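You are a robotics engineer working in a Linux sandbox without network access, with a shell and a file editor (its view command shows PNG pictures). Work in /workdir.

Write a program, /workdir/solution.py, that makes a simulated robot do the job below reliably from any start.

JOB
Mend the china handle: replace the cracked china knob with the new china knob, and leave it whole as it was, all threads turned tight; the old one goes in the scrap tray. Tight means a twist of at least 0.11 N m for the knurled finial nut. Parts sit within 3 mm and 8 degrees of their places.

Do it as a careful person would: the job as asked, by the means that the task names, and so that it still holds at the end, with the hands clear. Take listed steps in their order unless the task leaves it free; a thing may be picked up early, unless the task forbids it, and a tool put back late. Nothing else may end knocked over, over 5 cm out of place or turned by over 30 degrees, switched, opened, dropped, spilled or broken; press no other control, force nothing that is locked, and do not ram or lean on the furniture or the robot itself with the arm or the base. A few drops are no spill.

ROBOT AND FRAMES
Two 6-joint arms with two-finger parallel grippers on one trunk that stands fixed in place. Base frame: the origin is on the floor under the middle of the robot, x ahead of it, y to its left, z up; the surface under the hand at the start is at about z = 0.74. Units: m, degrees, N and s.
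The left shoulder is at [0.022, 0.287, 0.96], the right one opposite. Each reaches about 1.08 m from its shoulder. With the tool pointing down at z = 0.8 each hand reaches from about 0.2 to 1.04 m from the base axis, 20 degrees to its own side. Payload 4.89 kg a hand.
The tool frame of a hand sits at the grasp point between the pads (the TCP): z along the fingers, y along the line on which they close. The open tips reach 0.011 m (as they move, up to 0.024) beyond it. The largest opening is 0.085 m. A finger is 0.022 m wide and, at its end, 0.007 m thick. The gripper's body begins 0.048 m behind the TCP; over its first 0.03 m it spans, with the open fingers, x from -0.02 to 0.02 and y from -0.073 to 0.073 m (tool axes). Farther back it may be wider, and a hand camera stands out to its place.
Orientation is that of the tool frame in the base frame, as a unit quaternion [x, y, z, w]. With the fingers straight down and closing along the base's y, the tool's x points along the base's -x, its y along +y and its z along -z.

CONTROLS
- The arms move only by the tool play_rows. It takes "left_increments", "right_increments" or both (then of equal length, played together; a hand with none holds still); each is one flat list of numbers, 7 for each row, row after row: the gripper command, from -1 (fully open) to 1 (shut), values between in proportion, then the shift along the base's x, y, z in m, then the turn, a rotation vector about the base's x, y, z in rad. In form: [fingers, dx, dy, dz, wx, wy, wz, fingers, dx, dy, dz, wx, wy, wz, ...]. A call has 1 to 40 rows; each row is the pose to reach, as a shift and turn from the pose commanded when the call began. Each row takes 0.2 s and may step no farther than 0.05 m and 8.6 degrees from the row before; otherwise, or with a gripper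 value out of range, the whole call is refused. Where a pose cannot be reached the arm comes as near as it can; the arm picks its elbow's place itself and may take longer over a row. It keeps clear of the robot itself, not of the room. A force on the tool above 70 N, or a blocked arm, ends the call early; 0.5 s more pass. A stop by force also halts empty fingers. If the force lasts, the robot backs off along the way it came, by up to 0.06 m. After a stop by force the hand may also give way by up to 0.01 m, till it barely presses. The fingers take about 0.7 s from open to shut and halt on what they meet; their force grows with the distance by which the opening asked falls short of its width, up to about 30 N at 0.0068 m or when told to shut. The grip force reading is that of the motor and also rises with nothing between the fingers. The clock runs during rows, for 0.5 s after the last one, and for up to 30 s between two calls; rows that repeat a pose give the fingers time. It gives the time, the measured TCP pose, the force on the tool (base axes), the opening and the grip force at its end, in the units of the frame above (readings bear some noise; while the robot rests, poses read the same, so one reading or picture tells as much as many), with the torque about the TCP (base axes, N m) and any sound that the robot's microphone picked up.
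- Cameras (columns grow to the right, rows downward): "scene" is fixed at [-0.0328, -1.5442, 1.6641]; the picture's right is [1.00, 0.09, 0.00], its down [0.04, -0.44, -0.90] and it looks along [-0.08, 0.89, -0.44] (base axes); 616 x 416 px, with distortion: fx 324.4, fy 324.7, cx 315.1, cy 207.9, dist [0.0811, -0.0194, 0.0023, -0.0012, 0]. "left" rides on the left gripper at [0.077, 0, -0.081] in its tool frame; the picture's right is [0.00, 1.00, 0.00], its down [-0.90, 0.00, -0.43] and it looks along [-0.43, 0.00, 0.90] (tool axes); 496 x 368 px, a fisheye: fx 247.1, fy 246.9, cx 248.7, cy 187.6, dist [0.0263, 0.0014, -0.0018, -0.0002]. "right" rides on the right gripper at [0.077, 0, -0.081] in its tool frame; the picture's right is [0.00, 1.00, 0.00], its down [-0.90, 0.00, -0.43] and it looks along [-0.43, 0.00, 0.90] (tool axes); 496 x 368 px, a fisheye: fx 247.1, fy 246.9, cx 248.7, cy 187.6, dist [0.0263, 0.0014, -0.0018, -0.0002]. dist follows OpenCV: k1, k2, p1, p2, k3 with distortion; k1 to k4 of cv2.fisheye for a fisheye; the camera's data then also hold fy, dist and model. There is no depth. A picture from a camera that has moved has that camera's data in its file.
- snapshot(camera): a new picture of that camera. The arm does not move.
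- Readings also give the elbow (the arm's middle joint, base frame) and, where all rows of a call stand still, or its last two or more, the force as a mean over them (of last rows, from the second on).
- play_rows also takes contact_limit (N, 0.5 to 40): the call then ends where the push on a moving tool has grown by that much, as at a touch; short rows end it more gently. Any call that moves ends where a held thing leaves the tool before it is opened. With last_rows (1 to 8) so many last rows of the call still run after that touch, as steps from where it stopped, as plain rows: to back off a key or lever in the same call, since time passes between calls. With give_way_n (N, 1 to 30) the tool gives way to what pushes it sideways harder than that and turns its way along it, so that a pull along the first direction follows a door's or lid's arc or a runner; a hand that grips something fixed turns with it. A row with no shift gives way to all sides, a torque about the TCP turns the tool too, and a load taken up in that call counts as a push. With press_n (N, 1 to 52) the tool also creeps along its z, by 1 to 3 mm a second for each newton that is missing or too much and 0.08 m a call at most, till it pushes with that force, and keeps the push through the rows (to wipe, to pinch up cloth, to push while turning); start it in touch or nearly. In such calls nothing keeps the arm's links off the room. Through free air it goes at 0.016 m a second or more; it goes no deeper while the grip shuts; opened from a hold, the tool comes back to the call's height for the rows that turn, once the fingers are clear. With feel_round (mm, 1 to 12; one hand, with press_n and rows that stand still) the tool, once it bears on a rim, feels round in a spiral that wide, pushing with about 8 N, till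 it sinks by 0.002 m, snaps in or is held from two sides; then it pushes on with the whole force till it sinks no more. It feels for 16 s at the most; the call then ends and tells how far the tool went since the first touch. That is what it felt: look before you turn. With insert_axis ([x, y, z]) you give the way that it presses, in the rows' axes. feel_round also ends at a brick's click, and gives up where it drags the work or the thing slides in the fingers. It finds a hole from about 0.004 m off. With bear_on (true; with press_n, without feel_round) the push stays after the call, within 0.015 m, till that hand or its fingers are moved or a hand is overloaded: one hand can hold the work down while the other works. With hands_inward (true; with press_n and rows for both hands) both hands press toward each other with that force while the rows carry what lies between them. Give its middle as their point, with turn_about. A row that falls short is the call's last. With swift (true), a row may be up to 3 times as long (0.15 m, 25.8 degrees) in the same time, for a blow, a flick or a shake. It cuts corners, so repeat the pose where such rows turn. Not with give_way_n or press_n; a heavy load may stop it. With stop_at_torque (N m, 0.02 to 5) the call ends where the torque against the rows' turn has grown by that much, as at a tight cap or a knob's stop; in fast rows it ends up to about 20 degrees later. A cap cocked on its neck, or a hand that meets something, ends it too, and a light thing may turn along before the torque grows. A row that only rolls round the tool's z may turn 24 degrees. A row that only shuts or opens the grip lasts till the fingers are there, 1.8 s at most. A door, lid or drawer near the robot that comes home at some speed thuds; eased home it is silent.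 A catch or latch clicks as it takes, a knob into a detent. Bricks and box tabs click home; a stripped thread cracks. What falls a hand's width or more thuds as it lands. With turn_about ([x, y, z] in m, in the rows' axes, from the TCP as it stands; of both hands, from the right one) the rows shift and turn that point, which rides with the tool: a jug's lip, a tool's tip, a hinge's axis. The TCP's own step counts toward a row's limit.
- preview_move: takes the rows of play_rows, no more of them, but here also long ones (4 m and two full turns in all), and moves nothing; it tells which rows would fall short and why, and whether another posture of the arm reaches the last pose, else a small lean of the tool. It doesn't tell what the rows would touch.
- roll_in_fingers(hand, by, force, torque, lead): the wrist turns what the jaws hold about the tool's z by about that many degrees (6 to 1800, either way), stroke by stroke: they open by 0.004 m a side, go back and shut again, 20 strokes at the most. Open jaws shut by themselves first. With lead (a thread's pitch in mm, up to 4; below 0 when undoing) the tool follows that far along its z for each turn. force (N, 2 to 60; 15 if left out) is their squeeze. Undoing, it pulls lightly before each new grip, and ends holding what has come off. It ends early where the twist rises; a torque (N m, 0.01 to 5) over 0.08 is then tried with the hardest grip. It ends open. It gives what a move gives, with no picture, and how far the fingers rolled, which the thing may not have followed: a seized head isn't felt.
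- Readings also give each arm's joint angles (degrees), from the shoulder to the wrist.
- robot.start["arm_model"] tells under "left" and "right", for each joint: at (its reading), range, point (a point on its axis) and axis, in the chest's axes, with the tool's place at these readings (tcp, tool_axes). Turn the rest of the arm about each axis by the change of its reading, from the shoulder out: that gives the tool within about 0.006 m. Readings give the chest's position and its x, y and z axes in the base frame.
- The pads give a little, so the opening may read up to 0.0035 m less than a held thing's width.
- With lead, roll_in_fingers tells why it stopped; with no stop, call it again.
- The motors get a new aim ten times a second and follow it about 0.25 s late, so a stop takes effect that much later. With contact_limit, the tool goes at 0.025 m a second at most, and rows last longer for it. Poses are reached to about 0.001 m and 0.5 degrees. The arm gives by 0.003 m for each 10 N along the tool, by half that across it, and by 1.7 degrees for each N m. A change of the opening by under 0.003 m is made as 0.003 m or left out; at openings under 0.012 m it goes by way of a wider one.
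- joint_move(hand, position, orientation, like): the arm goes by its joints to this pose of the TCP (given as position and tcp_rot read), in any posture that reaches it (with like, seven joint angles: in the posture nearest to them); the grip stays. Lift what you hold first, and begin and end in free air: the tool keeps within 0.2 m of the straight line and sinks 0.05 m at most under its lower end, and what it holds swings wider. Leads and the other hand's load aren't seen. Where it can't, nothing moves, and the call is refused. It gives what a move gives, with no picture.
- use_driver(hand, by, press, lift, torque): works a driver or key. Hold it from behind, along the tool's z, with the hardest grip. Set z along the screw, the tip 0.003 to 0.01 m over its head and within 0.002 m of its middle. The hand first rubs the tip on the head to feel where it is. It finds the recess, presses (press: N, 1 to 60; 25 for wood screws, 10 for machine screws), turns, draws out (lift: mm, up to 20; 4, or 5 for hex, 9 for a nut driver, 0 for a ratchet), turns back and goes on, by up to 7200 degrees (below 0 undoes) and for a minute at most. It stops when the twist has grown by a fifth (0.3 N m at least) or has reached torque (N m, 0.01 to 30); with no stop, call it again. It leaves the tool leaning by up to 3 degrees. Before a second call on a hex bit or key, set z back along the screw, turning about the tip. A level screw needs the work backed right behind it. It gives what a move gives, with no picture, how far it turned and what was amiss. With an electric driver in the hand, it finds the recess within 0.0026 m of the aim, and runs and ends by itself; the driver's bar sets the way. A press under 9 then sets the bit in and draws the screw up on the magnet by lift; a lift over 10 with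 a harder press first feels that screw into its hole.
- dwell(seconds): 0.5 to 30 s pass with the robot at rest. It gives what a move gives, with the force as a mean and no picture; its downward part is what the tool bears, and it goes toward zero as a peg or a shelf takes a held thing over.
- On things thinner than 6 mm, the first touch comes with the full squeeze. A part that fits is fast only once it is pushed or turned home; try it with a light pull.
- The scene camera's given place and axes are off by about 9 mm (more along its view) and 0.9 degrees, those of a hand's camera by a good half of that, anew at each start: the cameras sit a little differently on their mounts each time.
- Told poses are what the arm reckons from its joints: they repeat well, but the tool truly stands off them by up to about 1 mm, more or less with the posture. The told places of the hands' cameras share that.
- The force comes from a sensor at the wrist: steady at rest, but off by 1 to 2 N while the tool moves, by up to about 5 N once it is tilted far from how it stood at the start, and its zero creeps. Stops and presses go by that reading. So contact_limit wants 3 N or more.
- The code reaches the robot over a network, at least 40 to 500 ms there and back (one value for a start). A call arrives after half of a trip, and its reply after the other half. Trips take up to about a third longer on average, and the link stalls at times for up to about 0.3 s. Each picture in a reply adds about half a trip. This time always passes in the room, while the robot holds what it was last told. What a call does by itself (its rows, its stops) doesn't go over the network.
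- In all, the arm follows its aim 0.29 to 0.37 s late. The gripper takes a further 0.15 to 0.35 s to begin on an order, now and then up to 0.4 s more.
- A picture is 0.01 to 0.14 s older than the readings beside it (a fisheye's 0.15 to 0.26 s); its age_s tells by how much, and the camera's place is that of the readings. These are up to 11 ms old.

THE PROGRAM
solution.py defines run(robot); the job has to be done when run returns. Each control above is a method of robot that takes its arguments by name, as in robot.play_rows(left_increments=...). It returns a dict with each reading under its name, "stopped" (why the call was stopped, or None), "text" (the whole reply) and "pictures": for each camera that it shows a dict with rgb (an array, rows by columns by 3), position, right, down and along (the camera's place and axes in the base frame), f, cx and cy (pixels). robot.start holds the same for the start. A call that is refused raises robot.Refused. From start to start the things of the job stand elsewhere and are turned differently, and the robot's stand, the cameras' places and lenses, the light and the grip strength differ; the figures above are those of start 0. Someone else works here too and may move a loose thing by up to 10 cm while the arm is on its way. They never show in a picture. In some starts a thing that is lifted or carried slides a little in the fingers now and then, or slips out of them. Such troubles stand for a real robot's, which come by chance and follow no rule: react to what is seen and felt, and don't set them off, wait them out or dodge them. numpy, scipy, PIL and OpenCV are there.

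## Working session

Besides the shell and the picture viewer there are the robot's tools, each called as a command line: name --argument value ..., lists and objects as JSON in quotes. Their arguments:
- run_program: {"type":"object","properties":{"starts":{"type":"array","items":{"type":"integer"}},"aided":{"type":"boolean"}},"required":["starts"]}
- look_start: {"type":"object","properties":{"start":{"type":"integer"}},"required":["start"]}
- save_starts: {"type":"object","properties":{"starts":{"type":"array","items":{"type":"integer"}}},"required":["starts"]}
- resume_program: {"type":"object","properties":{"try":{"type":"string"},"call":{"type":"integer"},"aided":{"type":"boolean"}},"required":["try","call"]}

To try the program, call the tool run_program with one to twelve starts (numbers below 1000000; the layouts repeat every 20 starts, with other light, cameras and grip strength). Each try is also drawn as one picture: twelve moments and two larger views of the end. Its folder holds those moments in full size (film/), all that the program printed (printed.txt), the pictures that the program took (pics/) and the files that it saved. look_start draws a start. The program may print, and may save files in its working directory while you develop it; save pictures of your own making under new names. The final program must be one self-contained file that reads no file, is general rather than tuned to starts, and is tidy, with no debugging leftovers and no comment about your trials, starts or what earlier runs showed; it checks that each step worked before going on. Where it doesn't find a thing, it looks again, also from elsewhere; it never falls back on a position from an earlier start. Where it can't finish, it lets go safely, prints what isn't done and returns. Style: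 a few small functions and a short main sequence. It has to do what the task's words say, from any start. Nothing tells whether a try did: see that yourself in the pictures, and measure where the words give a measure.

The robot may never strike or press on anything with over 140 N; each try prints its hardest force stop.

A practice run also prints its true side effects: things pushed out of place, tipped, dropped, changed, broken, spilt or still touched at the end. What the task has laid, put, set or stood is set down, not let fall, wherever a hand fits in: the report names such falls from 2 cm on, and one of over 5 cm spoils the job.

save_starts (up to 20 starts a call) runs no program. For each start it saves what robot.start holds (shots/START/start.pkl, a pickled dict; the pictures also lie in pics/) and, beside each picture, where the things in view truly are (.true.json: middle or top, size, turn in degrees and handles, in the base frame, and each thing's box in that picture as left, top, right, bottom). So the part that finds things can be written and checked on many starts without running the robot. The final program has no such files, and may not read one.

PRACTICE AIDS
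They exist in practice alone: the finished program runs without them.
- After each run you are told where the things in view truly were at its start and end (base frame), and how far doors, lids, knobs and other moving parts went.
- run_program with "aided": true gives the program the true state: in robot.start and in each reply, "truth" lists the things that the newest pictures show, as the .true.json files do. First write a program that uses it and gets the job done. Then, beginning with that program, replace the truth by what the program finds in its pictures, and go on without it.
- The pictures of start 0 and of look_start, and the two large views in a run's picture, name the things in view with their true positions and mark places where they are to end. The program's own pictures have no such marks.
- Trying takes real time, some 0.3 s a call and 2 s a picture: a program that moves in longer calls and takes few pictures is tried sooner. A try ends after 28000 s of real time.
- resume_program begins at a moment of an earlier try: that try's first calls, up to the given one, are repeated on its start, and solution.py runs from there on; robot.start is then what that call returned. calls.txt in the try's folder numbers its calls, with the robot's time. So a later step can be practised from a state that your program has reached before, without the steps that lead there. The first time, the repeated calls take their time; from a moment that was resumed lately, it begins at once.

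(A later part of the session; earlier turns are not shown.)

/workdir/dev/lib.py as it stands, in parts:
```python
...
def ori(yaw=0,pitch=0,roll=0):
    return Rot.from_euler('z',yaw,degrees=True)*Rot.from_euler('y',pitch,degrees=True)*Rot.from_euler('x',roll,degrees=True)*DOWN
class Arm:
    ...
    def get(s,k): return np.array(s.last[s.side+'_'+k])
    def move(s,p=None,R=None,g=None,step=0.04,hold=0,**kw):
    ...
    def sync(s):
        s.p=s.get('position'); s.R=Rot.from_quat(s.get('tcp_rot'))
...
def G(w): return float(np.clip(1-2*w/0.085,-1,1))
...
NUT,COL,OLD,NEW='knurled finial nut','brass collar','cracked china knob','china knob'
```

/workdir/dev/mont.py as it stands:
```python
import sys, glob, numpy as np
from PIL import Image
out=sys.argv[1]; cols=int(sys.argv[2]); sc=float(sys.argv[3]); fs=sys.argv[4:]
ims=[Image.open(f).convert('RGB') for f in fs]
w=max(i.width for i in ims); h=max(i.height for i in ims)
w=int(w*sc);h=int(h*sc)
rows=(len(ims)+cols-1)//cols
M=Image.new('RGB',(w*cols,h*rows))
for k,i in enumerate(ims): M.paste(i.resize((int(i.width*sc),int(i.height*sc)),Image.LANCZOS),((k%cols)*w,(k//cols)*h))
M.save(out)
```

run_program --starts '[0,1,2,3,4,5,6,7,8,9]' --aided true

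```text
start 0: the program crashed; ended at 7 s after 3 calls; force stops 0; side effects: none; picture: runs/012_start0/film.png
truly, at the start (base frame, m): china knob middle [0.54, -0.149, 0.762], turned 58.0 degrees; brass collar middle [0.61, -0.02, 0.888], turned -90.0 degrees; knurled finial nut middle [0.61, -0.02, 0.901], turned -90.0 degrees; cracked china knob middle [0.61, -0.02, 0.87], turned -90.0 degrees; scrap tray top [0.544, -0.25, 0.753], turned 86.0 degrees; scrap tray middle [0.544, -0.25, 0.76], turned 86.0 degrees; painted drawer middle [0.61, 0.035, 0.829], turned -90.0 degrees; drawer work board middle [0.63, 0.0, 0.759], turned -90.0 degrees
truly, at the end (base frame, m): china knob middle [0.54, -0.149, 0.762], turned 58.0 degrees; brass collar middle [0.61, -0.02, 0.888], turned -90.0 degrees; knurled finial nut middle [0.61, -0.02, 0.901], turned -90.0 degrees; cracked china knob middle [0.61, -0.02, 0.87], turned -90.0 degrees; scrap tray top [0.544, -0.25, 0.753], turned 86.0 degrees; painted drawer middle [0.61, 0.035, 0.829], turned -90.0 degrees; drawer work board middle [0.63, 0.0, 0.759], turned -90.0 degrees; scrap tray middle [0.544, -0.25, 0.76], turned 86.0 degrees; drawer knob leaflet middle [0.903, -0.017, 0.873], turned -84.0 degrees
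Traceback (most recent call last):
  File "solution.py", line 49, in run
    R.move([x-0.01,y-0.06,1.10]); r=sn('survey')
                                    ~~^^^^^^^^^^
  File "solution.py", line 45, in sn
    log.append(dict(tag=tag,pic=r['pictures']['right'],p=r['right_position'],q=r['right_tcp_rot'],opening=r['right_opening'],truth=r['truth'],joints=r['right_joint angles']))
                                                         ~^^^^^^^^^^^^^^^^^^
KeyError: 'right_position'

start 1: the program crashed; ended at 6 s after 3 calls; force stops 0; side effects: none; picture: runs/012_start1/film.png
truly, at the start (base frame, m): china knob middle [0.603, -0.001, 0.756], turned 152.0 degrees; brass collar middle [0.71, 0.18, 0.888], turned -90.0 degrees; knurled finial nut middle [0.71, 0.18, 0.901], turned -90.0 degrees; cracked china knob middle [0.71, 0.18, 0.87], turned -90.0 degrees; scrap tray top [0.722, 0.038, 0.753], turned -175.0 degrees; painted drawer middle [0.71, 0.235, 0.829], turned -90.0 degrees
truly, at the end (base frame, m): china knob middle [0.603, -0.001, 0.756], turned 152.0 degrees; brass collar middle [0.71, 0.18, 0.888], turned -90.0 degrees; knurled finial nut middle [0.71, 0.18, 0.901], turned -90.0 degrees; cracked china knob middle [0.71, 0.18, 0.87], turned -90.0 degrees; scrap tray top [0.722, 0.038, 0.753], turned -175.0 degrees; painted drawer middle [0.71, 0.235, 0.829], turned -90.0 degrees; scrap tray middle [0.722, 0.038, 0.76], turned -175.0 degrees; drawer work board middle [0.73, 0.2, 0.759], turned -90.0 degrees; drawer knob leaflet middle [0.981, 0.228, 0.873], turned -95.0 degrees
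Traceback (most recent call last):
  File "solution.py", line 49, in run
    R.move([x-0.01,y-0.06,1.10]); r=sn('survey')
                                    ~~^^^^^^^^^^
  File "solution.py", line 45, in sn
    log.append(dict(tag=tag,pic=r['pictures']['right'],p=r['right_position'],q=r['right_tcp_rot'],opening=r['right_opening'],truth=r['truth'],joints=r['right_joint angles']))
                                                         ~^^^^^^^^^^^^^^^^^^
KeyError: 'right_position'

start 2: the program crashed; ended at 5 s after 3 calls; force stops 0; side effects: none; picture: runs/012_start2/film.png
truly, at the start (base frame, m): china knob middle [0.627, -0.081, 0.762], turned 60.0 degrees; brass collar middle [0.66, 0.08, 0.888], turned -90.0 degrees; knurled finial nut middle [0.66, 0.08, 0.901], turned -90.0 degrees; cracked china knob middle [0.66, 0.08, 0.87], turned -90.0 degrees; scrap tray top [0.73, -0.1, 0.753], turned -90.0 degrees; painted drawer middle [0.66, 0.135, 0.829], turned -90.0 degrees; scrap tray middle [0.73, -0.1, 0.76], turned -90.0 degrees; drawer work board middle [0.68, 0.1, 0.759], turned -90.0 degrees
truly, at the end (base frame, m): china knob middle [0.627, -0.081, 0.762], turned 60.0 degrees; brass collar middle [0.66, 0.08, 0.888], turned -90.0 degrees; knurled finial nut middle [0.66, 0.08, 0.901], turned -90.0 degrees; cracked china knob middle [0.66, 0.08, 0.87], turned -90.0 degrees; scrap tray top [0.73, -0.1, 0.753], turned -90.0 degrees; painted drawer middle [0.66, 0.135, 0.829], turned -90.0 degrees; drawer work board middle [0.68, 0.1, 0.759], turned -90.0 degrees; scrap tray middle [0.73, -0.1, 0.76], turned -90.0 degrees; drawer knob leaflet middle [0.946, 0.162, 0.873], turned -88.0 degrees
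Traceback (most recent call last):
  File "solution.py", line 49, in run
    R.move([x-0.01,y-0.06,1.10]); r=sn('survey')
                                    ~~^^^^^^^^^^
  File "solution.py", line 45, in sn
    log.append(dict(tag=tag,pic=r['pictures']['right'],p=r['right_position'],q=r['right_tcp_rot'],opening=r['right_opening'],truth=r['truth'],joints=r['right_joint angles']))
                                                         ~^^^^^^^^^^^^^^^^^^
KeyError: 'right_position'

start 3: the program crashed; ended at 4 s after 3 calls; force stops 0; side effects: none; picture: runs/012_start3/film.png
truly, at the start (base frame, m): china knob middle [0.445, -0.02, 0.753], turned 125.0 degrees; brass collar middle [0.56, 0.18, 0.888], turned -90.0 degrees; knurled finial nut middle [0.56, 0.18, 0.901], turned -90.0 degrees; cracked china knob middle [0.56, 0.18, 0.87], turned -90.0 degrees; scrap tray top [0.573, -0.02, 0.753], turned 70.0 degrees; scrap tray middle [0.573, -0.02, 0.76], turned 70.0 degrees; painted drawer middle [0.56, 0.235, 0.829], turned -90.0 degrees
truly, at the end (base frame, m): china knob middle [0.445, -0.02, 0.753], turned 125.0 degrees; brass collar middle [0.56, 0.18, 0.888], turned -90.0 degrees; knurled finial nut middle [0.56, 0.18, 0.901], turned -90.0 degrees; cracked china knob middle [0.56, 0.18, 0.87], turned -90.0 degrees; scrap tray top [0.573, -0.02, 0.753], turned 70.0 degrees; painted drawer middle [0.56, 0.235, 0.829], turned -90.0 degrees; drawer work board middle [0.58, 0.2, 0.759], turned -90.0 degrees; scrap tray middle [0.573, -0.02, 0.76], turned 70.0 degrees; drawer knob leaflet middle [0.822, 0.084, 0.873], turned -90.0 degrees
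Traceback (most recent call last):
  File "solution.py", line 49, in run
    R.move([x-0.01,y-0.06,1.10]); r=sn('survey')
                                    ~~^^^^^^^^^^
  File "solution.py", line 45, in sn
    log.append(dict(tag=tag,pic=r['pictures']['right'],p=r['right_position'],q=r['right_tcp_rot'],opening=r['right_opening'],truth=r['truth'],joints=r['right_joint angles']))
                                                         ~^^^^^^^^^^^^^^^^^^
KeyError: 'right_position'

start 4: the program crashed; ended at 5 s after 3 calls; force stops 0; side effects: none; picture: runs/012_start4/film.png
truly, at the start (base frame, m): china knob middle [0.64, -0.005, 0.762], turned -86.0 degrees; brass collar middle [0.56, 0.03, 0.888], turned -90.0 degrees; knurled finial nut middle [0.56, 0.03, 0.901], turned -90.0 degrees; cracked china knob middle [0.56, 0.03, 0.87], turned -90.0 degrees; scrap tray top [0.611, -0.118, 0.753], turned 95.0 degrees; painted drawer middle [0.56, 0.085, 0.829], turned -90.0 degrees; drawer work board middle [0.58, 0.05, 0.759], turned -90.0 degrees; scrap tray middle [0.611, -0.118, 0.76], turned 95.0 degrees; drawer knob leaflet middle [0.857, 0.066, 0.873], turned -88.0 degrees
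truly, at the end (base frame, m): china knob middle [0.64, -0.005, 0.762], turned -86.0 degrees; brass collar middle [0.56, 0.03, 0.888], turned -90.0 degrees; knurled finial nut middle [0.56, 0.03, 0.901], turned -90.0 degrees; cracked china knob middle [0.56, 0.03, 0.87], turned -90.0 degrees; scrap tray top [0.611, -0.118, 0.753], turned 95.0 degrees; painted drawer middle [0.56, 0.085, 0.829], turned -90.0 degrees; scrap tray middle [0.611, -0.118, 0.76], turned 95.0 degrees; drawer work board middle [0.58, 0.05, 0.759], turned -90.0 degrees; drawer knob leaflet middle [0.857, 0.066, 0.873], turned -88.0 degrees
Traceback (most recent call last):
  File "solution.py", line 49, in run
    R.move([x-0.01,y-0.06,1.10]); r=sn('survey')
                                    ~~^^^^^^^^^^
  File "solution.py", line 45, in sn
    log.append(dict(tag=tag,pic=r['pictures']['right'],p=r['right_position'],q=r['right_tcp_rot'],opening=r['right_opening'],truth=r['truth'],joints=r['right_joint angles']))
                                                         ~^^^^^^^^^^^^^^^^^^
KeyError: 'right_position'

start 5: the program crashed; ended at 6 s after 3 calls; force stops 0; side effects: none; picture: runs/012_start5/film.png
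truly, at the start (base frame, m): china knob middle [0.497, -0.101, 0.753], turned -59.0 degrees; brass collar middle [0.61, 0.08, 0.888], turned -90.0 degrees; knurled finial nut middle [0.61, 0.08, 0.901], turned -90.0 degrees; cracked china knob middle [0.61, 0.08, 0.87], turned -90.0 degrees; scrap tray top [0.622, -0.13, 0.753], turned -125.0 degrees; painted drawer middle [0.61, 0.135, 0.829], turned -90.0 degrees; scrap tray middle [0.622, -0.13, 0.76], turned -125.0 degrees; drawer work board middle [0.63, 0.1, 0.759], turned -90.0 degrees
truly, at the end (base frame, m): china knob middle [0.497, -0.101, 0.753], turned -59.0 degrees; brass collar middle [0.61, 0.08, 0.888], turned -90.0 degrees; knurled finial nut middle [0.61, 0.08, 0.901], turned -90.0 degrees; cracked china knob middle [0.61, 0.08, 0.87], turned -90.0 degrees; scrap tray top [0.622, -0.13, 0.753], turned -125.0 degrees; painted drawer middle [0.61, 0.135, 0.829], turned -90.0 degrees; drawer work board middle [0.63, 0.1, 0.759], turned -90.0 degrees; scrap tray middle [0.622, -0.13, 0.76], turned -125.0 degrees; drawer knob leaflet middle [0.888, 0.088, 0.873], turned -89.0 degrees
Traceback (most recent call last):
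  File "solution.py", line 49, in run
    R.move([x-0.01,y-0.06,1.10]); r=sn('survey')
                                    ~~^^^^^^^^^^
  File "solution.py", line 45, in sn
    log.append(dict(tag=tag,pic=r['pictures']['right'],p=r['right_position'],q=r['right_tcp_rot'],opening=r['right_opening'],truth=r['truth'],joints=r['right_joint angles']))
                                                         ~^^^^^^^^^^^^^^^^^^
KeyError: 'right_position'

start 6: the program crashed; ended at 5 s after 3 calls; force stops 0; side effects: none; picture: runs/012_start6/film.png
truly, at the start (base frame, m): china knob middle [0.689, -0.117, 0.762], turned 45.0 degrees; brass collar middle [0.71, 0.03, 0.888], turned -90.0 degrees; knurled finial nut middle [0.71, 0.03, 0.901], turned -90.0 degrees; cracked china knob middle [0.71, 0.03, 0.87], turned -90.0 degrees; scrap tray top [0.78, -0.15, 0.753], turned -90.0 degrees; painted drawer middle [0.71, 0.085, 0.829], turned -90.0 degrees; scrap tray middle [0.78, -0.15, 0.76], turned -90.0 degrees; drawer work board middle [0.73, 0.05, 0.759], turned -90.0 degrees
truly, at the end (base frame, m): china knob middle [0.689, -0.117, 0.762], turned 45.0 degrees; brass collar middle [0.71, 0.03, 0.888], turned -90.0 degrees; knurled finial nut middle [0.71, 0.03, 0.901], turned -90.0 degrees; cracked china knob middle [0.71, 0.03, 0.87], turned -90.0 degrees; scrap tray top [0.78, -0.15, 0.753], turned -90.0 degrees; painted drawer middle [0.71, 0.085, 0.829], turned -90.0 degrees; drawer work board middle [0.73, 0.05, 0.759], turned -90.0 degrees; scrap tray middle [0.78, -0.15, 0.76], turned -90.0 degrees; drawer knob leaflet middle [1.01, -0.022, 0.873], turned -87.0 degrees
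Traceback (most recent call last):
  File "solution.py", line 49, in run
    R.move([x-0.01,y-0.06,1.10]); r=sn('survey')
                                    ~~^^^^^^^^^^
  File "solution.py", line 45, in sn
    log.append(dict(tag=tag,pic=r['pictures']['right'],p=r['right_position'],q=r['right_tcp_rot'],opening=r['right_opening'],truth=r['truth'],joints=r['right_joint angles']))
                                                         ~^^^^^^^^^^^^^^^^^^
KeyError: 'right_position'

start 7: the program crashed; ended at 7 s after 3 calls; force stops 0; side effects: none; picture: runs/012_start7/film.png
truly, at the start (base frame, m): china knob middle [0.614, -0.045, 0.762], turned -139.0 degrees; brass collar middle [0.66, 0.18, 0.888], turned -90.0 degrees; knurled finial nut middle [0.66, 0.18, 0.901], turned -90.0 degrees; cracked china knob middle [0.66, 0.18, 0.87], turned -90.0 degrees; scrap tray top [0.73, 0.0, 0.753], turned -90.0 degrees; painted drawer middle [0.66, 0.235, 0.829], turned -90.0 degrees; drawer work board middle [0.68, 0.2, 0.759], turned -90.0 degrees; scrap tray middle [0.73, 0.0, 0.76], turned -90.0 degrees; drawer knob leaflet middle [0.919, 0.122, 0.873], turned -88.0 degrees
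truly, at the end (base frame, m): china knob middle [0.614, -0.045, 0.762], turned -139.0 degrees; brass collar middle [0.66, 0.18, 0.888], turned -90.0 degrees; knurled finial nut middle [0.66, 0.18, 0.901], turned -90.0 degrees; cracked china knob middle [0.66, 0.18, 0.87], turned -90.0 degrees; scrap tray top [0.73, 0.0, 0.753], turned -90.0 degrees; painted drawer middle [0.66, 0.235, 0.829], turned -90.0 degrees; drawer work board middle [0.68, 0.2, 0.759], turned -90.0 degrees; scrap tray middle [0.73, 0.0, 0.76], turned -90.0 degrees; drawer knob leaflet middle [0.919, 0.122, 0.873], turned -88.0 degrees
Traceback (most recent call last):
  File "solution.py", line 49, in run
    R.move([x-0.01,y-0.06,1.10]); r=sn('survey')
                                    ~~^^^^^^^^^^
  File "solution.py", line 45, in sn
    log.append(dict(tag=tag,pic=r['pictures']['right'],p=r['right_position'],q=r['right_tcp_rot'],opening=r['right_opening'],truth=r['truth'],joints=r['right_joint angles']))
                                                         ~^^^^^^^^^^^^^^^^^^
KeyError: 'right_position'

start 8: the program crashed; ended at 6 s after 3 calls; force stops 0; side effects: none; picture: runs/012_start8/film.png
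truly, at the start (base frame, m): china knob middle [0.672, -0.064, 0.762], turned -5.0 degrees; brass collar middle [0.71, 0.03, 0.888], turned -90.0 degrees; knurled finial nut middle [0.71, 0.03, 0.901], turned -90.0 degrees; cracked china knob middle [0.71, 0.03, 0.87], turned -90.0 degrees; scrap tray top [0.688, -0.175, 0.753], turned -33.0 degrees; painted drawer middle [0.71, 0.085, 0.829], turned -90.0 degrees; drawer work board middle [0.73, 0.05, 0.759], turned -90.0 degrees
truly, at the end (base frame, m): china knob middle [0.672, -0.064, 0.762], turned -5.0 degrees; brass collar middle [0.71, 0.03, 0.888], turned -90.0 degrees; knurled finial nut middle [0.71, 0.03, 0.901], turned -90.0 degrees; cracked china knob middle [0.71, 0.03, 0.87], turned -90.0 degrees; scrap tray top [0.688, -0.175, 0.753], turned -33.0 degrees; painted drawer middle [0.71, 0.085, 0.829], turned -90.0 degrees; drawer work board middle [0.73, 0.05, 0.759], turned -90.0 degrees; scrap tray middle [0.688, -0.175, 0.76], turned -33.0 degrees; drawer knob leaflet middle [0.985, -0.024, 0.873], turned -87.0 degrees
Traceback (most recent call last):
  File "solution.py", line 49, in run
    R.move([x-0.01,y-0.06,1.10]); r=sn('survey')
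                                    ~~^^^^^^^^^^
  File "solution.py", line 45, in sn
    log.append(dict(tag=tag,pic=r['pictures']['right'],p=r['right_position'],q=r['right_tcp_rot'],opening=r['right_opening'],truth=r['truth'],joints=r['right_joint angles']))
                                                         ~^^^^^^^^^^^^^^^^^^
KeyError: 'right_position'

start 9: the program crashed; ended at 5 s after 3 calls; force stops 0; side effects: none; picture: runs/012_start9/film.png
truly, at the start (base frame, m): china knob middle [0.704, 0.073, 0.762], turned 23.0 degrees; brass collar middle [0.61, 0.08, 0.888], turned -90.0 degrees; knurled finial nut middle [0.61, 0.08, 0.901], turned -90.0 degrees; cracked china knob middle [0.61, 0.08, 0.87], turned -90.0 degrees; scrap tray top [0.68, -0.1, 0.753], turned -90.0 degrees; painted drawer middle [0.61, 0.135, 0.829], turned -90.0 degrees; scrap tray middle [0.68, -0.1, 0.76], turned -90.0 degrees; drawer work board middle [0.63, 0.1, 0.759], turned -90.0 degrees; drawer knob leaflet middle [0.889, 0.151, 0.873], turned -96.0 degrees
truly, at the end (base frame, m): china knob middle [0.704, 0.073, 0.762], turned 23.0 degrees; brass collar middle [0.61, 0.08, 0.888], turned -90.0 degrees; knurled finial nut middle [0.61, 0.08, 0.901], turned -90.0 degrees; cracked china knob middle [0.61, 0.08, 0.87], turned -90.0 degrees; scrap tray top [0.68, -0.1, 0.753], turned -90.0 degrees; painted drawer middle [0.61, 0.135, 0.829], turned -90.0 degrees; drawer work board middle [0.63, 0.1, 0.759], turned -90.0 degrees; scrap tray middle [0.68, -0.1, 0.76], turned -90.0 degrees; drawer knob leaflet middle [0.889, 0.151, 0.873], turned -96.0 degrees
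Traceback (most recent call last):
  File "solution.py", line 49, in run
    R.move([x-0.01,y-0.06,1.10]); r=sn('survey')
                                    ~~^^^^^^^^^^
  File "solution.py", line 45, in sn
    log.append(dict(tag=tag,pic=r['pictures']['right'],p=r['right_position'],q=r['right_tcp_rot'],opening=r['right_opening'],truth=r['truth'],joints=r['right_joint angles']))
                                                         ~^^^^^^^^^^^^^^^^^^
KeyError: 'right_position'
```

```bash
cd /workdir; sed -i "s/p=r\['right_position'\],q=r\['right_tcp_rot'\],opening=r\['right_opening'\],truth=r\['truth'\],joints=r\['right_joint angles'\]/p=R.get('position'),q=R.get('tcp_rot'),opening=R.get('opening'),truth=r['truth'],joints=R.get('joint angles')/" dev/col1.py; cat dev/lib.py dev/col1.py > solution.py
```

```text
(no output)
```

run_program --starts '[1]' --aided true

```text
start 1: the program ran to its end; ended at 49 s after 29 calls; force stops 0; side effects: none; picture: runs/013_start1/film.png
truly, at the start (base frame, m): china knob middle [0.603, -0.001, 0.756], turned 152.0 degrees; brass collar middle [0.71, 0.18, 0.888], turned -90.0 degrees; knurled finial nut middle [0.71, 0.18, 0.901], turned -90.0 degrees; cracked china knob middle [0.71, 0.18, 0.87], turned -90.0 degrees; scrap tray top [0.722, 0.038, 0.753], turned -175.0 degrees; painted drawer middle [0.71, 0.235, 0.829], turned -90.0 degrees
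truly, at the end (base frame, m): china knob middle [0.603, -0.001, 0.756], turned 152.0 degrees; brass collar middle [0.71, 0.18, 0.888], turned -90.0 degrees; knurled finial nut middle [0.71, 0.18, 0.901], turned -90.0 degrees; cracked china knob middle [0.71, 0.18, 0.87], turned -90.0 degrees; scrap tray top [0.722, 0.038, 0.753], turned -175.0 degrees; scrap tray middle [0.722, 0.038, 0.76], turned -175.0 degrees; painted drawer middle [0.71, 0.235, 0.829], turned -90.0 degrees; drawer work board middle [0.73, 0.2, 0.759], turned -90.0 degrees
```

```bash
cd /workdir; ls runs/013*; python3 dev/mont.py dev/m.png 4 0.8 $(ls runs/013*/pics/*right.png | tail -12)
```

```text
calls.txt
film
film.png
log.pkl
pics
printed.txt
solution.py
```

View /workdir/dev/m.png

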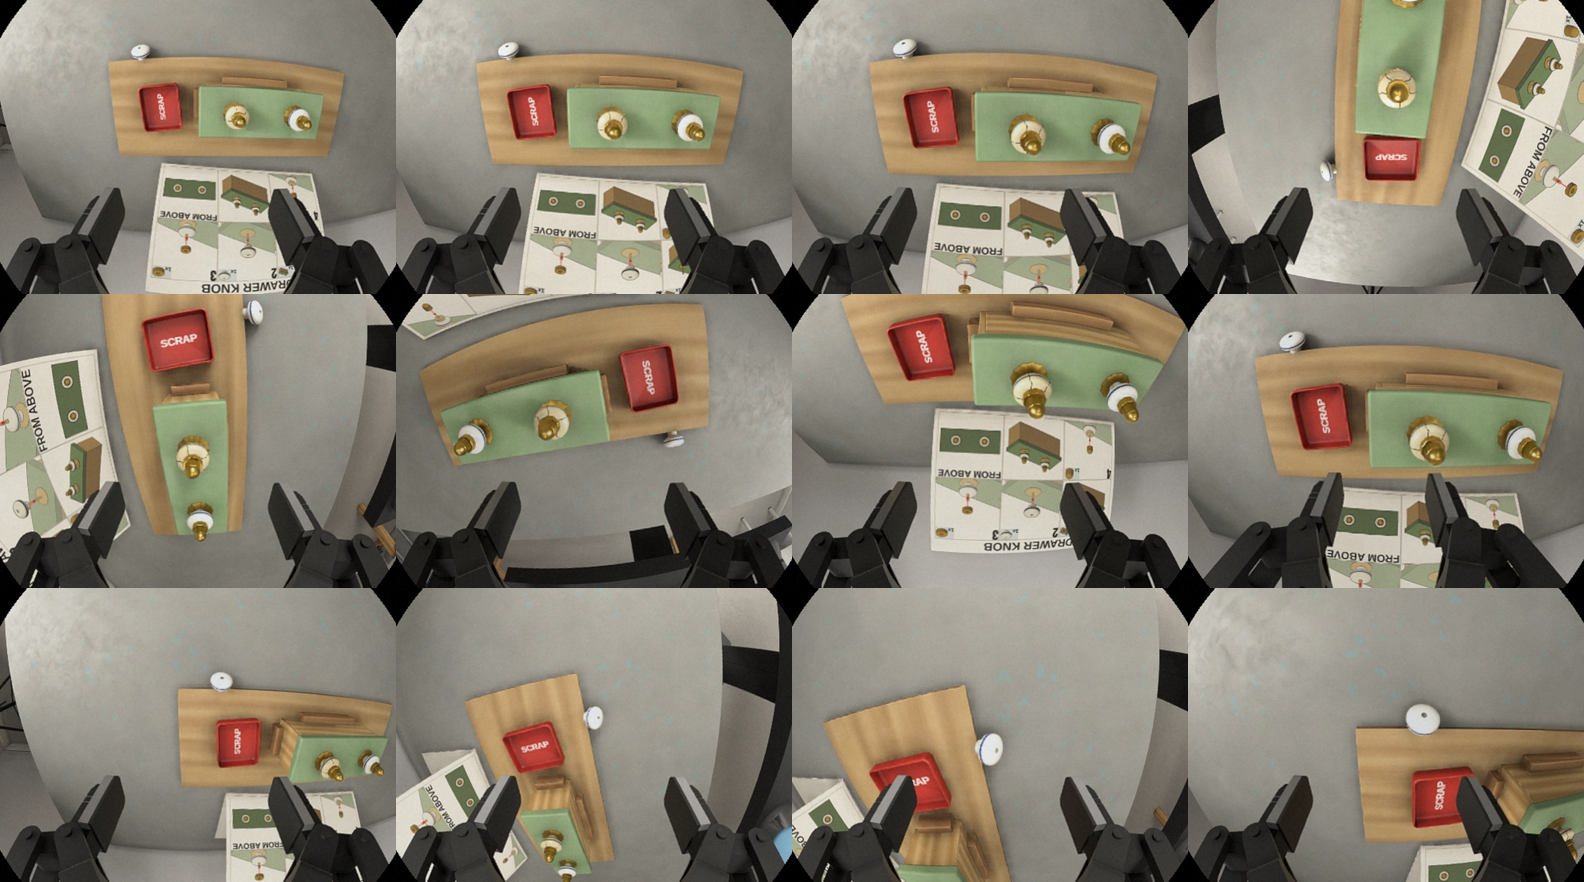

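```bash
cd /workdir; cat > dev/aid1.py <<'E'
import pickle, traceback
def run(robot):
    R=Arm(robot,'right'); L=Arm(robot,'left'); log=[]; calls=[]; out=open('out.txt','w')
    def say(*a): print(*a,file=out,flush=True)
    known={}
    def note(r,tag):
        for t in r['truth']:
            if 'centre' in t: known[t['name']]=t
        calls.append(dict(tag=tag,t=R.last['time_s'],p=R.get('position'),q=R.get('tcp_rot'),opening=R.get('opening'),gf=R.get('gripper_force'),F=R.get('ft_force'),truth=r['truth'],stopped=r['stopped'],text=r['text']))
    note(robot.start,'start')
    def sn(tag):
        r=robot.snapshot(camera='right'); note(r,tag)
        log.append(dict(tag=tag,pic=r['pictures']['right'],p=R.get('position'),q=R.get('tcp_rot'),opening=R.get('opening'),truth=r['truth'],joints=R.get('joint angles')))
        return r
    def mv(*a,**k):
        r=R.move(*a,**k); note(r,'move')
        if r['stopped'] and 'contact_limit' not in k and 'press_n' not in k: say('STOP',r['time_s'],r['stopped'])
        return r
    def roll(**k):
        r=robot.roll_in_fingers(hand='right',**k); R.last=r; R.sync(); note(r,'roll'); say('roll',k,r.get('fingers rolled'),r['stopped'],R.get('position'),R.get('opening'),R.get('gripper_force')); return r
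    def C(n): return np.array(known[n]['centre'])
    def yawto(y):
        cur=R.get('joint angles'); y0=cur[0]-cur[6]
        if abs(y-y0)>150: mv(R=ori((y+y0)/2))
        mv(R=ori(y))
    def held(n,tag):
        sn(tag); d=R.R.inv().apply(C(n)-R.get('position'))*1000
        say(tag,R.last['time_s'],'inhand',d.round(1),'tilt',known[n]['tilt'],'open',R.get('opening'),R.get('gripper_force'))
        if R.get('opening')<0.01 or np.linalg.norm(d)>40:
            robot.dwell(seconds=2); sn('lost'); mv([*R.p[:2],1.05],g=-1); sn('lost'); say('LOST',n,known[n]); raise RuntimeError('lost')
        return C(n)-R.get('position')
    def down(z,zfast):
        mv([*R.p[:2],zfast]); mv([*R.p[:2],z],step=0.001,contact_limit=4); return R.get('position')[2]
    try:
        x,y=C(NUT)[:2]
        L.move([0.40,0.60,1.15])
        mv([x-0.01,y-0.06,1.10]); r=sn('survey')
        mv([x,y+0.02,0.99],hold=1); sn('c0')
        mv([x,y,0.95],hold=1); sn('c1')
        mv([x,y,0.95],ori(-85),hold=1); sn('c2')
        mv([x,y,0.95],ori(0)); mv([x,y,0.95],ori(85),hold=1); sn('c3')
        mv([x,y,0.95],ori(170),hold=1); sn('c4')
        mv([x,y,0.95],ori(85)); mv([x-0.02,y,0.945],ori(0,-30),hold=1); sn('c5')
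        mv([x,y,0.945],ori(0),g=G(0.032)); mv([x,y,0.918],hold=1); r=sn('c6')
        mv(g=1); sn('nut0'); say('grip',R.get('ft_force'),R.get('gripper_force'))
        for i in range(6):
            roll(by=-900,lead=-1.0)
            if R.get('opening')<0.02: break
        R.g=1; sn('nut1'); mv([*R.p[:2],0.94]); held(NUT,'nut2'); yawto(0); held(NUT,'nut3')
        mv([x-0.023,y+0.055,0.94]); held(NUT,'nut4'); say('z',down(0.87,0.888)); held(NUT,'nut5')
        mv(g=G(0.028),hold=2); mv([*R.p[:2],0.94]); sn('nutpark')
        s=C(COL); mv([*s[:2],0.94],g=G(0.036)); sn('col-1'); mv([*s[:2],0.9095],hold=1); mv(g=1); held(COL,'col0')
        mv([*s[:2],0.935],step=0.01); held(COL,'col1'); mv([x+0.023,y+0.055,0.935]); held(COL,'col2'); say('z',down(0.87,0.887)); held(COL,'col3')
        mv(g=G(0.033),hold=2); mv([*R.p[:2],0.94]); sn('colpark')
        s=C(OLD); mv([*s[:2],0.94],g=G(0.055)); sn('old-1'); mv([*s[:2],0.891],hold=1); mv(g=1); held(OLD,'old0')
        mv([*s[:2],0.945],step=0.01); held(OLD,'old1'); t=C('scrap tray'); mv([*t[:2],0.945]); held(OLD,'old2'); t=C('scrap tray')
        ty=0 if t[1]<y-0.16 else 90
        mv([*t[:2],0.945],ori(ty)); say('z',down(0.77,0.795)); held(OLD,'old3'); mv(g=G(0.048),hold=2); mv([*R.p[:2],0.95]); sn('oldpark')
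        c=C(NEW); mv([c[0]+0.02,c[1],0.98],ori(0),g=-1,hold=1); sn('k0'); c=C(NEW)
        mv([c[0],c[1],0.95],ori(80),hold=1); sn('k1'); c=C(NEW)
        dx=c[0]-x; dy=c[1]-y-0.055
        if np.hypot(max(abs(dx)-0.045,0),max(abs(dy)-0.116,0))>0.07:
            mv([c[0],c[1],0.84],ori(80),hold=1); sn('k2'); ky=0
        else: ky=180 if dx>0.06 and dy>-0.16 else 90
        if known[NEW]['tilt']>5: raise RuntimeError('tilted')
        yawto(ky); mv(g=G(0.055)); c=C(NEW); mv([*c[:2],c[2]+0.06],hold=1); sn('k3'); c=C(NEW); mv([*c[:2],c[2]+0.0205],hold=1); sn('k4'); mv(g=1); held(NEW,'new0')
        mv([*c[:2],0.945]); held(NEW,'new1'); yawto(0); mv([x,y,0.945]); o=held(NEW,'new2')
        s=C('painted drawer')+[0,-0.055,0]
        def thread(n,o,ztouch,zhome):
            mv([*(s[:2]-o[:2]),ztouch+0.004],hold=1); mv([*R.p[:2],ztouch-0.008],step=0.001,contact_limit=4); say('touch',R.get('position'),R.last['stopped'] is not None)
            if R.last['stopped']:
                r=mv(hold=5,press_n=8,feel_round=4); R.sync(); say('feel',R.get('position'),r['stopped'])
            mv([*R.p[:2],zhome-0.004],step=0.003,contact_limit=4); say('home',R.get('position')); held(n,n+' home')
        thread(NEW,o,0.900+0.0135-o[2],0.8705-o[2]); mv(g=G(0.05),hold=2); mv([*R.p[:2],0.945]); sn('newon')
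        c=C(COL); mv([*c[:2],0.94],g=G(0.034)); sn('col4'); c=C(COL); mv([*c[:2],0.8795],hold=1); sn('col5'); mv(g=1); held(COL,'col6'); mv([*c[:2],0.935]); mv([x,y,0.935]); o=held(COL,'col7')
        s=C('painted drawer')+[0,-0.055,0]
        thread(COL,o,0.904-o[2],0.888-o[2]); mv(g=G(0.034),hold=2); mv([*R.p[:2],0.945]); sn('colon')
        c=C(NUT); mv([*c[:2],0.94],g=G(0.03)); sn('nut6'); c=C(NUT); mv([*c[:2],0.880],hold=1); sn('nut7'); mv(g=1); held(NUT,'nut8'); mv([*c[:2],0.935]); mv([x,y,0.935]); o=held(NUT,'nut9')
        s=C('painted drawer')+[0,-0.055,0]
        for d in [(0,0),(1,0),(-1,0),(0,1),(0,-1)]:
            mv([*(s[:2]-o[:2]+np.array(d)*0.0012),0.909-o[2]+0.003],hold=1); mv([*R.p[:2],0.909-o[2]-0.006],step=0.001,contact_limit=4); say('nut touch',d,R.get('position'),known[NUT]['centre'])
            if C(NUT)[2]<0.908: break
        held(NUT,'nut10')
        for i in range(4):
            r=roll(by=900,lead=1.0,torque=0.16); say(known[NUT])
            if r['stopped']: break
        R.g=G(0.026); mv([*R.p[:2],0.96]); sn('end'); say('done')
    except Exception:
        say(traceback.format_exc()[-200:])
    pickle.dump(log,open('log.pkl','wb')); pickle.dump(calls,open('calls.pkl','wb'))
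E
cat dev/lib.py dev/aid1.py > solution.py
```

```text
(no output)
```

run_program --starts '[4]' --aided true

```text
start 4: the program ran to its end; ended at 495 s after 129 calls; force stops 0; side effects: none; picture: runs/014_start4/film.png
truly, at the start (base frame, m): china knob middle [0.64, -0.005, 0.762], turned -86.0 degrees; brass collar middle [0.56, 0.03, 0.888], turned -90.0 degrees; knurled finial nut middle [0.56, 0.03, 0.901], turned -90.0 degrees; cracked china knob middle [0.56, 0.03, 0.87], turned -90.0 degrees; scrap tray top [0.611, -0.118, 0.753], turned 95.0 degrees; painted drawer middle [0.56, 0.085, 0.829], turned -90.0 degrees; drawer work board middle [0.58, 0.05, 0.759], turned -90.0 degrees; scrap tray middle [0.611, -0.118, 0.76], turned 95.0 degrees; drawer knob leaflet middle [0.857, 0.066, 0.873], turned -88.0 degrees
truly, at the end (base frame, m): china knob middle [0.559, 0.031, 0.87], turned 95.0 degrees; brass collar middle [0.559, 0.031, 0.888], turned -91.0 degrees; knurled finial nut middle [0.559, 0.031, 0.901], turned -104.0 degrees; cracked china knob middle [0.611, -0.118, 0.766], turned 0.0 degrees; scrap tray top [0.611, -0.117, 0.753], turned 95.0 degrees; painted drawer middle [0.559, 0.086, 0.829], turned -90.0 degrees; drawer work board middle [0.58, 0.051, 0.759], turned -90.0 degrees; scrap tray middle [0.611, -0.117, 0.76], turned 95.0 degrees; drawer knob leaflet middle [0.857, 0.066, 0.873], turned -88.0 degrees
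```

```bash
cd /workdir; cut -c1-170 runs/014*/out.txt
```

```text
grip [-0.3  0.8  0.8] 27.1
roll {'by': -900, 'lead': -1.0} -900.0 None [0.5595 0.0299 0.9212] 0.0261 0.0
roll {'by': -900, 'lead': -1.0} -900.0 None [0.5593 0.0302 0.9234] 0.0261 0.1
roll {'by': -900, 'lead': -1.0} -540.0 it has come off its thread and is still held [0.56   0.0303 0.9296] 0.0168 27.6
nut2 217.8 inhand [ 0.6  0.5 17.3] tilt 1 open 0.0168 27.8
nut3 224.1 inhand [ 0.2 -0.7 17.6] tilt 1 open 0.0168 27.9
nut4 225.3 inhand [ 0.7 -0.2 16.4] tilt 1 open 0.0168 27.7
z 0.8805
nut5 229.2 inhand [-0.4 -0.8 17.5] tilt 1 open 0.0168 27.6
col0 236.5 inhand [ 0.6 -0.3 21.8] tilt 0 open 0.0226 27.8
col1 237.9 inhand [-0.3 -0.2 22.1] tilt 0 open 0.0226 27.8
col2 239.1 inhand [ 0.5  0.4 22.5] tilt 0 open 0.0226 27.8
z 0.8798
col3 243.2 inhand [ 0.7 -0.5 21.8] tilt 0 open 0.0226 27.9
old0 251.4 inhand [-0.3 -0.2 20.2] tilt 1 open 0.0386 27.3
old1 253.4 inhand [ 0.7 -0.  20.4] tilt 1 open 0.0386 27.2
old2 255.0 inhand [-0.1 -0.1 21. ] tilt 1 open 0.0386 27.1
z 0.7872
old3 262.5 inhand [ 0.1  0.1 20.2] tilt 1 open 0.0386 27.4
new0 282.6 inhand [ 0.8  0.8 19.7] tilt 1 open 0.0386 28.3
new1 284.4 inhand [ 0.6  0.4 18.6] tilt 1 open 0.0386 27.5
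new2 291.9 inhand [ 0.9  0.1 19.5] tilt 1 open 0.0386 27.6
touch [0.5597 0.03   0.9245] False
home [0.5599 0.0301 0.8907]
china knob home 299.8 inhand [ 0.9 -0.1 19.7] tilt 1 open 0.0386 27.1
col6 306.7 inhand [-0.6 -0.5 21.3] tilt 0 open 0.0226 28.1
col7 309.0 inhand [-1.4 -0.4 20.9] tilt 0 open 0.0226 27.9
touch [0.5578 0.0302 0.9242] True
feel [0.5578 0.0321 0.9092] stopped in row 6 (right hand): it sank and bears again, or is held from two sides; the commanded pose is now the measured one
home [0.5578 0.0321 0.9092]
brass collar home 321.6 inhand [-1.2  0.1 21.2] tilt 0 open 0.0226 27.3
nut8 328.7 inhand [ 0.3 -0.1 16.6] tilt 0 open 0.0168 27.8
nut9 331.0 inhand [ 1.1 -0.7 16.5] tilt 0 open 0.0168 27.8
nut touch (0, 0) [0.5603 0.0319 0.9232] [0.559, 0.031, 0.907]
nut10 334.6 inhand [ 1.3 -0.8 16.2] tilt 0 open 0.0168 27.6
roll {'by': 900, 'lead': 1.0, 'torque': 0.16} 900.0 None [0.5596 0.0314 0.9217] 0.0261 0.1
{'name': 'knurled finial nut', 'centre': [0.56, 0.031, 0.905], 'size': [0.017, 0.016, 0.018], 'yaw': 89.0, 'tilt': 0, 'foot_top_z': [0.895, 0.914]}
roll {'by': 900, 'lead': 1.0, 'torque': 0.16} 900.0 None [0.5599 0.0309 0.9194] 0.0261 0.2
{'name': 'knurled finial nut', 'centre': [0.559, 0.03, 0.902], 'size': [0.017, 0.016, 0.018], 'yaw': -90.0, 'tilt': 0, 'foot_top_z': [0.893, 0.911]}
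roll {'by': 900, 'lead': 1.0, 'torque': 0.16} 375.0 the twist at the wrist rose to the torque asked for [0.5586 0.0312 0.9189] 0.0261 0.0
{'name': 'knurled finial nut', 'centre': [0.559, 0.031, 0.901], 'size': [0.017, 0.016, 0.018], 'yaw': -104.0, 'tilt': 0, 'foot_top_z': [0.892, 0.91]}
done
```

run_program --starts '[2,3,5,6,7,8,9,10]' --aided true

```text
start 2: the program ran to its end; ended at 252 s after 50 calls; force stops 0; side effects: none; picture: runs/015_start2/film.png
truly, at the start (base frame, m): china knob middle [0.627, -0.081, 0.762], turned 60.0 degrees; brass collar middle [0.66, 0.08, 0.888], turned -90.0 degrees; knurled finial nut middle [0.66, 0.08, 0.901], turned -90.0 degrees; cracked china knob middle [0.66, 0.08, 0.87], turned -90.0 degrees; scrap tray top [0.73, -0.1, 0.753], turned -90.0 degrees; painted drawer middle [0.66, 0.135, 0.829], turned -90.0 degrees; scrap tray middle [0.73, -0.1, 0.76], turned -90.0 degrees; drawer work board middle [0.68, 0.1, 0.759], turned -90.0 degrees
truly, at the end (base frame, m): china knob middle [0.627, -0.081, 0.762], turned 60.0 degrees; brass collar middle [0.66, 0.079, 0.888], turned -90.0 degrees; knurled finial nut middle [0.638, 0.135, 0.863], turned -108.0 degrees; cracked china knob middle [0.66, 0.079, 0.87], turned -90.0 degrees; scrap tray top [0.73, -0.1, 0.753], turned -90.0 degrees; painted drawer middle [0.66, 0.134, 0.829], turned -90.0 degrees; drawer work board middle [0.68, 0.1, 0.759], turned -90.0 degrees; scrap tray middle [0.73, -0.1, 0.76], turned -90.0 degrees; drawer knob leaflet middle [0.946, 0.162, 0.873], turned -88.0 degrees

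start 3: the program ran to its end; ended at 496 s after 129 calls; force stops 0; side effects: none; picture: runs/015_start3/film.png
truly, at the start (base frame, m): china knob middle [0.445, -0.02, 0.753], turned 125.0 degrees; brass collar middle [0.56, 0.18, 0.888], turned -90.0 degrees; knurled finial nut middle [0.56, 0.18, 0.901], turned -90.0 degrees; cracked china knob middle [0.56, 0.18, 0.87], turned -90.0 degrees; scrap tray top [0.573, -0.02, 0.753], turned 70.0 degrees; scrap tray middle [0.573, -0.02, 0.76], turned 70.0 degrees; painted drawer middle [0.56, 0.235, 0.829], turned -90.0 degrees
truly, at the end (base frame, m): china knob middle [0.561, 0.179, 0.87], turned 125.0 degrees; brass collar middle [0.561, 0.18, 0.888], turned -90.0 degrees; knurled finial nut middle [0.561, 0.18, 0.901], turned -114.0 degrees; cracked china knob middle [0.573, -0.02, 0.766], turned -82.0 degrees; scrap tray top [0.573, -0.02, 0.753], turned 70.0 degrees; painted drawer middle [0.56, 0.235, 0.829], turned -90.0 degrees; drawer work board middle [0.58, 0.2, 0.759], turned -90.0 degrees; scrap tray middle [0.573, -0.02, 0.76], turned 70.0 degrees; drawer knob leaflet middle [0.822, 0.084, 0.873], turned -90.0 degrees

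start 5: the program ran to its end; ended at 514 s after 129 calls; force stops 0; side effects: none; picture: runs/015_start5/film.png
truly, at the start (base frame, m): china knob middle [0.497, -0.101, 0.753], turned -59.0 degrees; brass collar middle [0.61, 0.08, 0.888], turned -90.0 degrees; knurled finial nut middle [0.61, 0.08, 0.901], turned -90.0 degrees; cracked china knob middle [0.61, 0.08, 0.87], turned -90.0 degrees; scrap tray top [0.622, -0.13, 0.753], turned -125.0 degrees; painted drawer middle [0.61, 0.135, 0.829], turned -90.0 degrees; scrap tray middle [0.622, -0.13, 0.76], turned -125.0 degrees; drawer work board middle [0.63, 0.1, 0.759], turned -90.0 degrees
truly, at the end (base frame, m): china knob middle [0.609, 0.08, 0.87], turned -63.0 degrees; brass collar middle [0.61, 0.08, 0.888], turned -91.0 degrees; knurled finial nut middle [0.61, 0.08, 0.901], turned -100.0 degrees; cracked china knob middle [0.622, -0.13, 0.766], turned -76.0 degrees; scrap tray top [0.622, -0.13, 0.753], turned -125.0 degrees; painted drawer middle [0.61, 0.135, 0.829], turned -90.0 degrees; drawer work board middle [0.63, 0.1, 0.759], turned -90.0 degrees; scrap tray middle [0.622, -0.13, 0.76], turned -125.0 degrees; drawer knob leaflet middle [0.888, 0.088, 0.873], turned -89.0 degrees

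start 6: the program ran to its end; ended at 500 s after 129 calls; force stops 0; side effects: none; picture: runs/015_start6/film.png
truly, at the start (base frame, m): china knob middle [0.689, -0.117, 0.762], turned 45.0 degrees; brass collar middle [0.71, 0.03, 0.888], turned -90.0 degrees; knurled finial nut middle [0.71, 0.03, 0.901], turned -90.0 degrees; cracked china knob middle [0.71, 0.03, 0.87], turned -90.0 degrees; scrap tray top [0.78, -0.15, 0.753], turned -90.0 degrees; painted drawer middle [0.71, 0.085, 0.829], turned -90.0 degrees; scrap tray middle [0.78, -0.15, 0.76], turned -90.0 degrees; drawer work board middle [0.73, 0.05, 0.759], turned -90.0 degrees
truly, at the end (base frame, m): china knob middle [0.71, 0.03, 0.87], turned 45.0 degrees; brass collar middle [0.709, 0.03, 0.888], turned -90.0 degrees; knurled finial nut middle [0.709, 0.03, 0.901], turned -114.0 degrees; cracked china knob middle [0.781, -0.15, 0.766], turned -87.0 degrees; scrap tray top [0.78, -0.15, 0.753], turned -90.0 degrees; painted drawer middle [0.71, 0.085, 0.829], turned -90.0 degrees; drawer work board middle [0.73, 0.05, 0.759], turned -90.0 degrees; scrap tray middle [0.78, -0.15, 0.76], turned -90.0 degrees; drawer knob leaflet middle [1.01, -0.022, 0.873], turned -87.0 degrees

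start 7: the program ran to its end; ended at 575 s after 129 calls; force stops 0; side effects: none; picture: runs/015_start7/film.png
truly, at the start (base frame, m): china knob middle [0.614, -0.045, 0.762], turned -139.0 degrees; brass collar middle [0.66, 0.18, 0.888], turned -90.0 degrees; knurled finial nut middle [0.66, 0.18, 0.901], turned -90.0 degrees; cracked china knob middle [0.66, 0.18, 0.87], turned -90.0 degrees; scrap tray top [0.73, 0.0, 0.753], turned -90.0 degrees; painted drawer middle [0.66, 0.235, 0.829], turned -90.0 degrees; drawer work board middle [0.68, 0.2, 0.759], turned -90.0 degrees; scrap tray middle [0.73, 0.0, 0.76], turned -90.0 degrees; drawer knob leaflet middle [0.919, 0.122, 0.873], turned -88.0 degrees
truly, at the end (base frame, m): china knob middle [0.66, 0.181, 0.87], turned -140.0 degrees; brass collar middle [0.66, 0.181, 0.888], turned -90.0 degrees; knurled finial nut middle [0.66, 0.18, 0.901], turned -106.0 degrees; cracked china knob middle [0.729, 0.0, 0.766], turned -79.0 degrees; scrap tray top [0.73, 0.0, 0.753], turned -90.0 degrees; painted drawer middle [0.66, 0.235, 0.829], turned -90.0 degrees; drawer work board middle [0.68, 0.2, 0.759], turned -90.0 degrees; scrap tray middle [0.73, 0.0, 0.76], turned -90.0 degrees; drawer knob leaflet middle [0.919, 0.122, 0.873], turned -88.0 degrees

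start 8: the program ran to its end; ended at 524 s after 127 calls; force stops 0; side effects: none; picture: runs/015_start8/film.png
truly, at the start (base frame, m): china knob middle [0.672, -0.064, 0.762], turned -5.0 degrees; brass collar middle [0.71, 0.03, 0.888], turned -90.0 degrees; knurled finial nut middle [0.71, 0.03, 0.901], turned -90.0 degrees; cracked china knob middle [0.71, 0.03, 0.87], turned -90.0 degrees; scrap tray top [0.688, -0.175, 0.753], turned -33.0 degrees; painted drawer middle [0.71, 0.085, 0.829], turned -90.0 degrees; drawer work board middle [0.73, 0.05, 0.759], turned -90.0 degrees
truly, at the end (base frame, m): china knob middle [0.71, 0.03, 0.87], turned -95.0 degrees; brass collar middle [0.71, 0.03, 0.888], turned -90.0 degrees; knurled finial nut middle [0.71, 0.03, 0.901], turned -122.0 degrees; cracked china knob middle [0.688, -0.175, 0.766], turned -90.0 degrees; scrap tray top [0.688, -0.175, 0.753], turned -33.0 degrees; painted drawer middle [0.71, 0.085, 0.829], turned -90.0 degrees; drawer work board middle [0.73, 0.05, 0.759], turned -90.0 degrees; scrap tray middle [0.688, -0.175, 0.76], turned -33.0 degrees; drawer knob leaflet middle [0.985, -0.024, 0.873], turned -87.0 degrees

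start 9: the program ran to its end; ended at 291 s after 88 calls; force stops 0; side effects: none; picture: runs/015_start9/film.png
truly, at the start (base frame, m): china knob middle [0.704, 0.073, 0.762], turned 23.0 degrees; brass collar middle [0.61, 0.08, 0.888], turned -90.0 degrees; knurled finial nut middle [0.61, 0.08, 0.901], turned -90.0 degrees; cracked china knob middle [0.61, 0.08, 0.87], turned -90.0 degrees; scrap tray top [0.68, -0.1, 0.753], turned -90.0 degrees; painted drawer middle [0.61, 0.135, 0.829], turned -90.0 degrees; scrap tray middle [0.68, -0.1, 0.76], turned -90.0 degrees; drawer work board middle [0.63, 0.1, 0.759], turned -90.0 degrees; drawer knob leaflet middle [0.889, 0.151, 0.873], turned -96.0 degrees
truly, at the end (base frame, m): china knob middle [0.688, 0.09, 0.764], turned 66.0 degrees; brass collar middle [0.633, 0.136, 0.858], turned -90.0 degrees; knurled finial nut middle [0.587, 0.136, 0.863], turned -107.0 degrees; cracked china knob middle [0.68, -0.099, 0.766], turned -90.0 degrees; scrap tray top [0.68, -0.1, 0.753], turned -90.0 degrees; painted drawer middle [0.61, 0.135, 0.829], turned -90.0 degrees; drawer knob leaflet middle [0.889, 0.151, 0.873], turned -96.0 degrees; drawer work board middle [0.63, 0.1, 0.759], turned -90.0 degrees; scrap tray middle [0.68, -0.1, 0.76], turned -90.0 degrees

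start 10: the program ran to its end; ended at 507 s after 129 calls; force stops 0; side effects: none; picture: runs/015_start10/film.png
truly, at the start (base frame, m): china knob middle [0.584, -0.106, 0.762], turned -132.0 degrees; brass collar middle [0.61, 0.08, 0.888], turned -90.0 degrees; knurled finial nut middle [0.61, 0.08, 0.901], turned -90.0 degrees; cracked china knob middle [0.61, 0.08, 0.87], turned -90.0 degrees; scrap tray top [0.68, -0.1, 0.753], turned -90.0 degrees; painted drawer middle [0.61, 0.135, 0.829], turned -90.0 degrees; scrap tray middle [0.68, -0.1, 0.76], turned -90.0 degrees; drawer work board middle [0.63, 0.1, 0.759], turned -90.0 degrees
truly, at the end (base frame, m): china knob middle [0.611, 0.079, 0.87], turned -132.0 degrees; brass collar middle [0.61, 0.079, 0.888], turned -100.0 degrees; knurled finial nut middle [0.61, 0.079, 0.901], turned -121.0 degrees; cracked china knob middle [0.68, -0.099, 0.766], turned -90.0 degrees; scrap tray top [0.68, -0.1, 0.753], turned -90.0 degrees; painted drawer middle [0.61, 0.134, 0.829], turned -90.0 degrees; drawer work board middle [0.63, 0.1, 0.759], turned -90.0 degrees; scrap tray middle [0.68, -0.1, 0.76], turned -90.0 degrees; drawer knob leaflet middle [0.893, -0.006, 0.873], turned -94.0 degrees
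```

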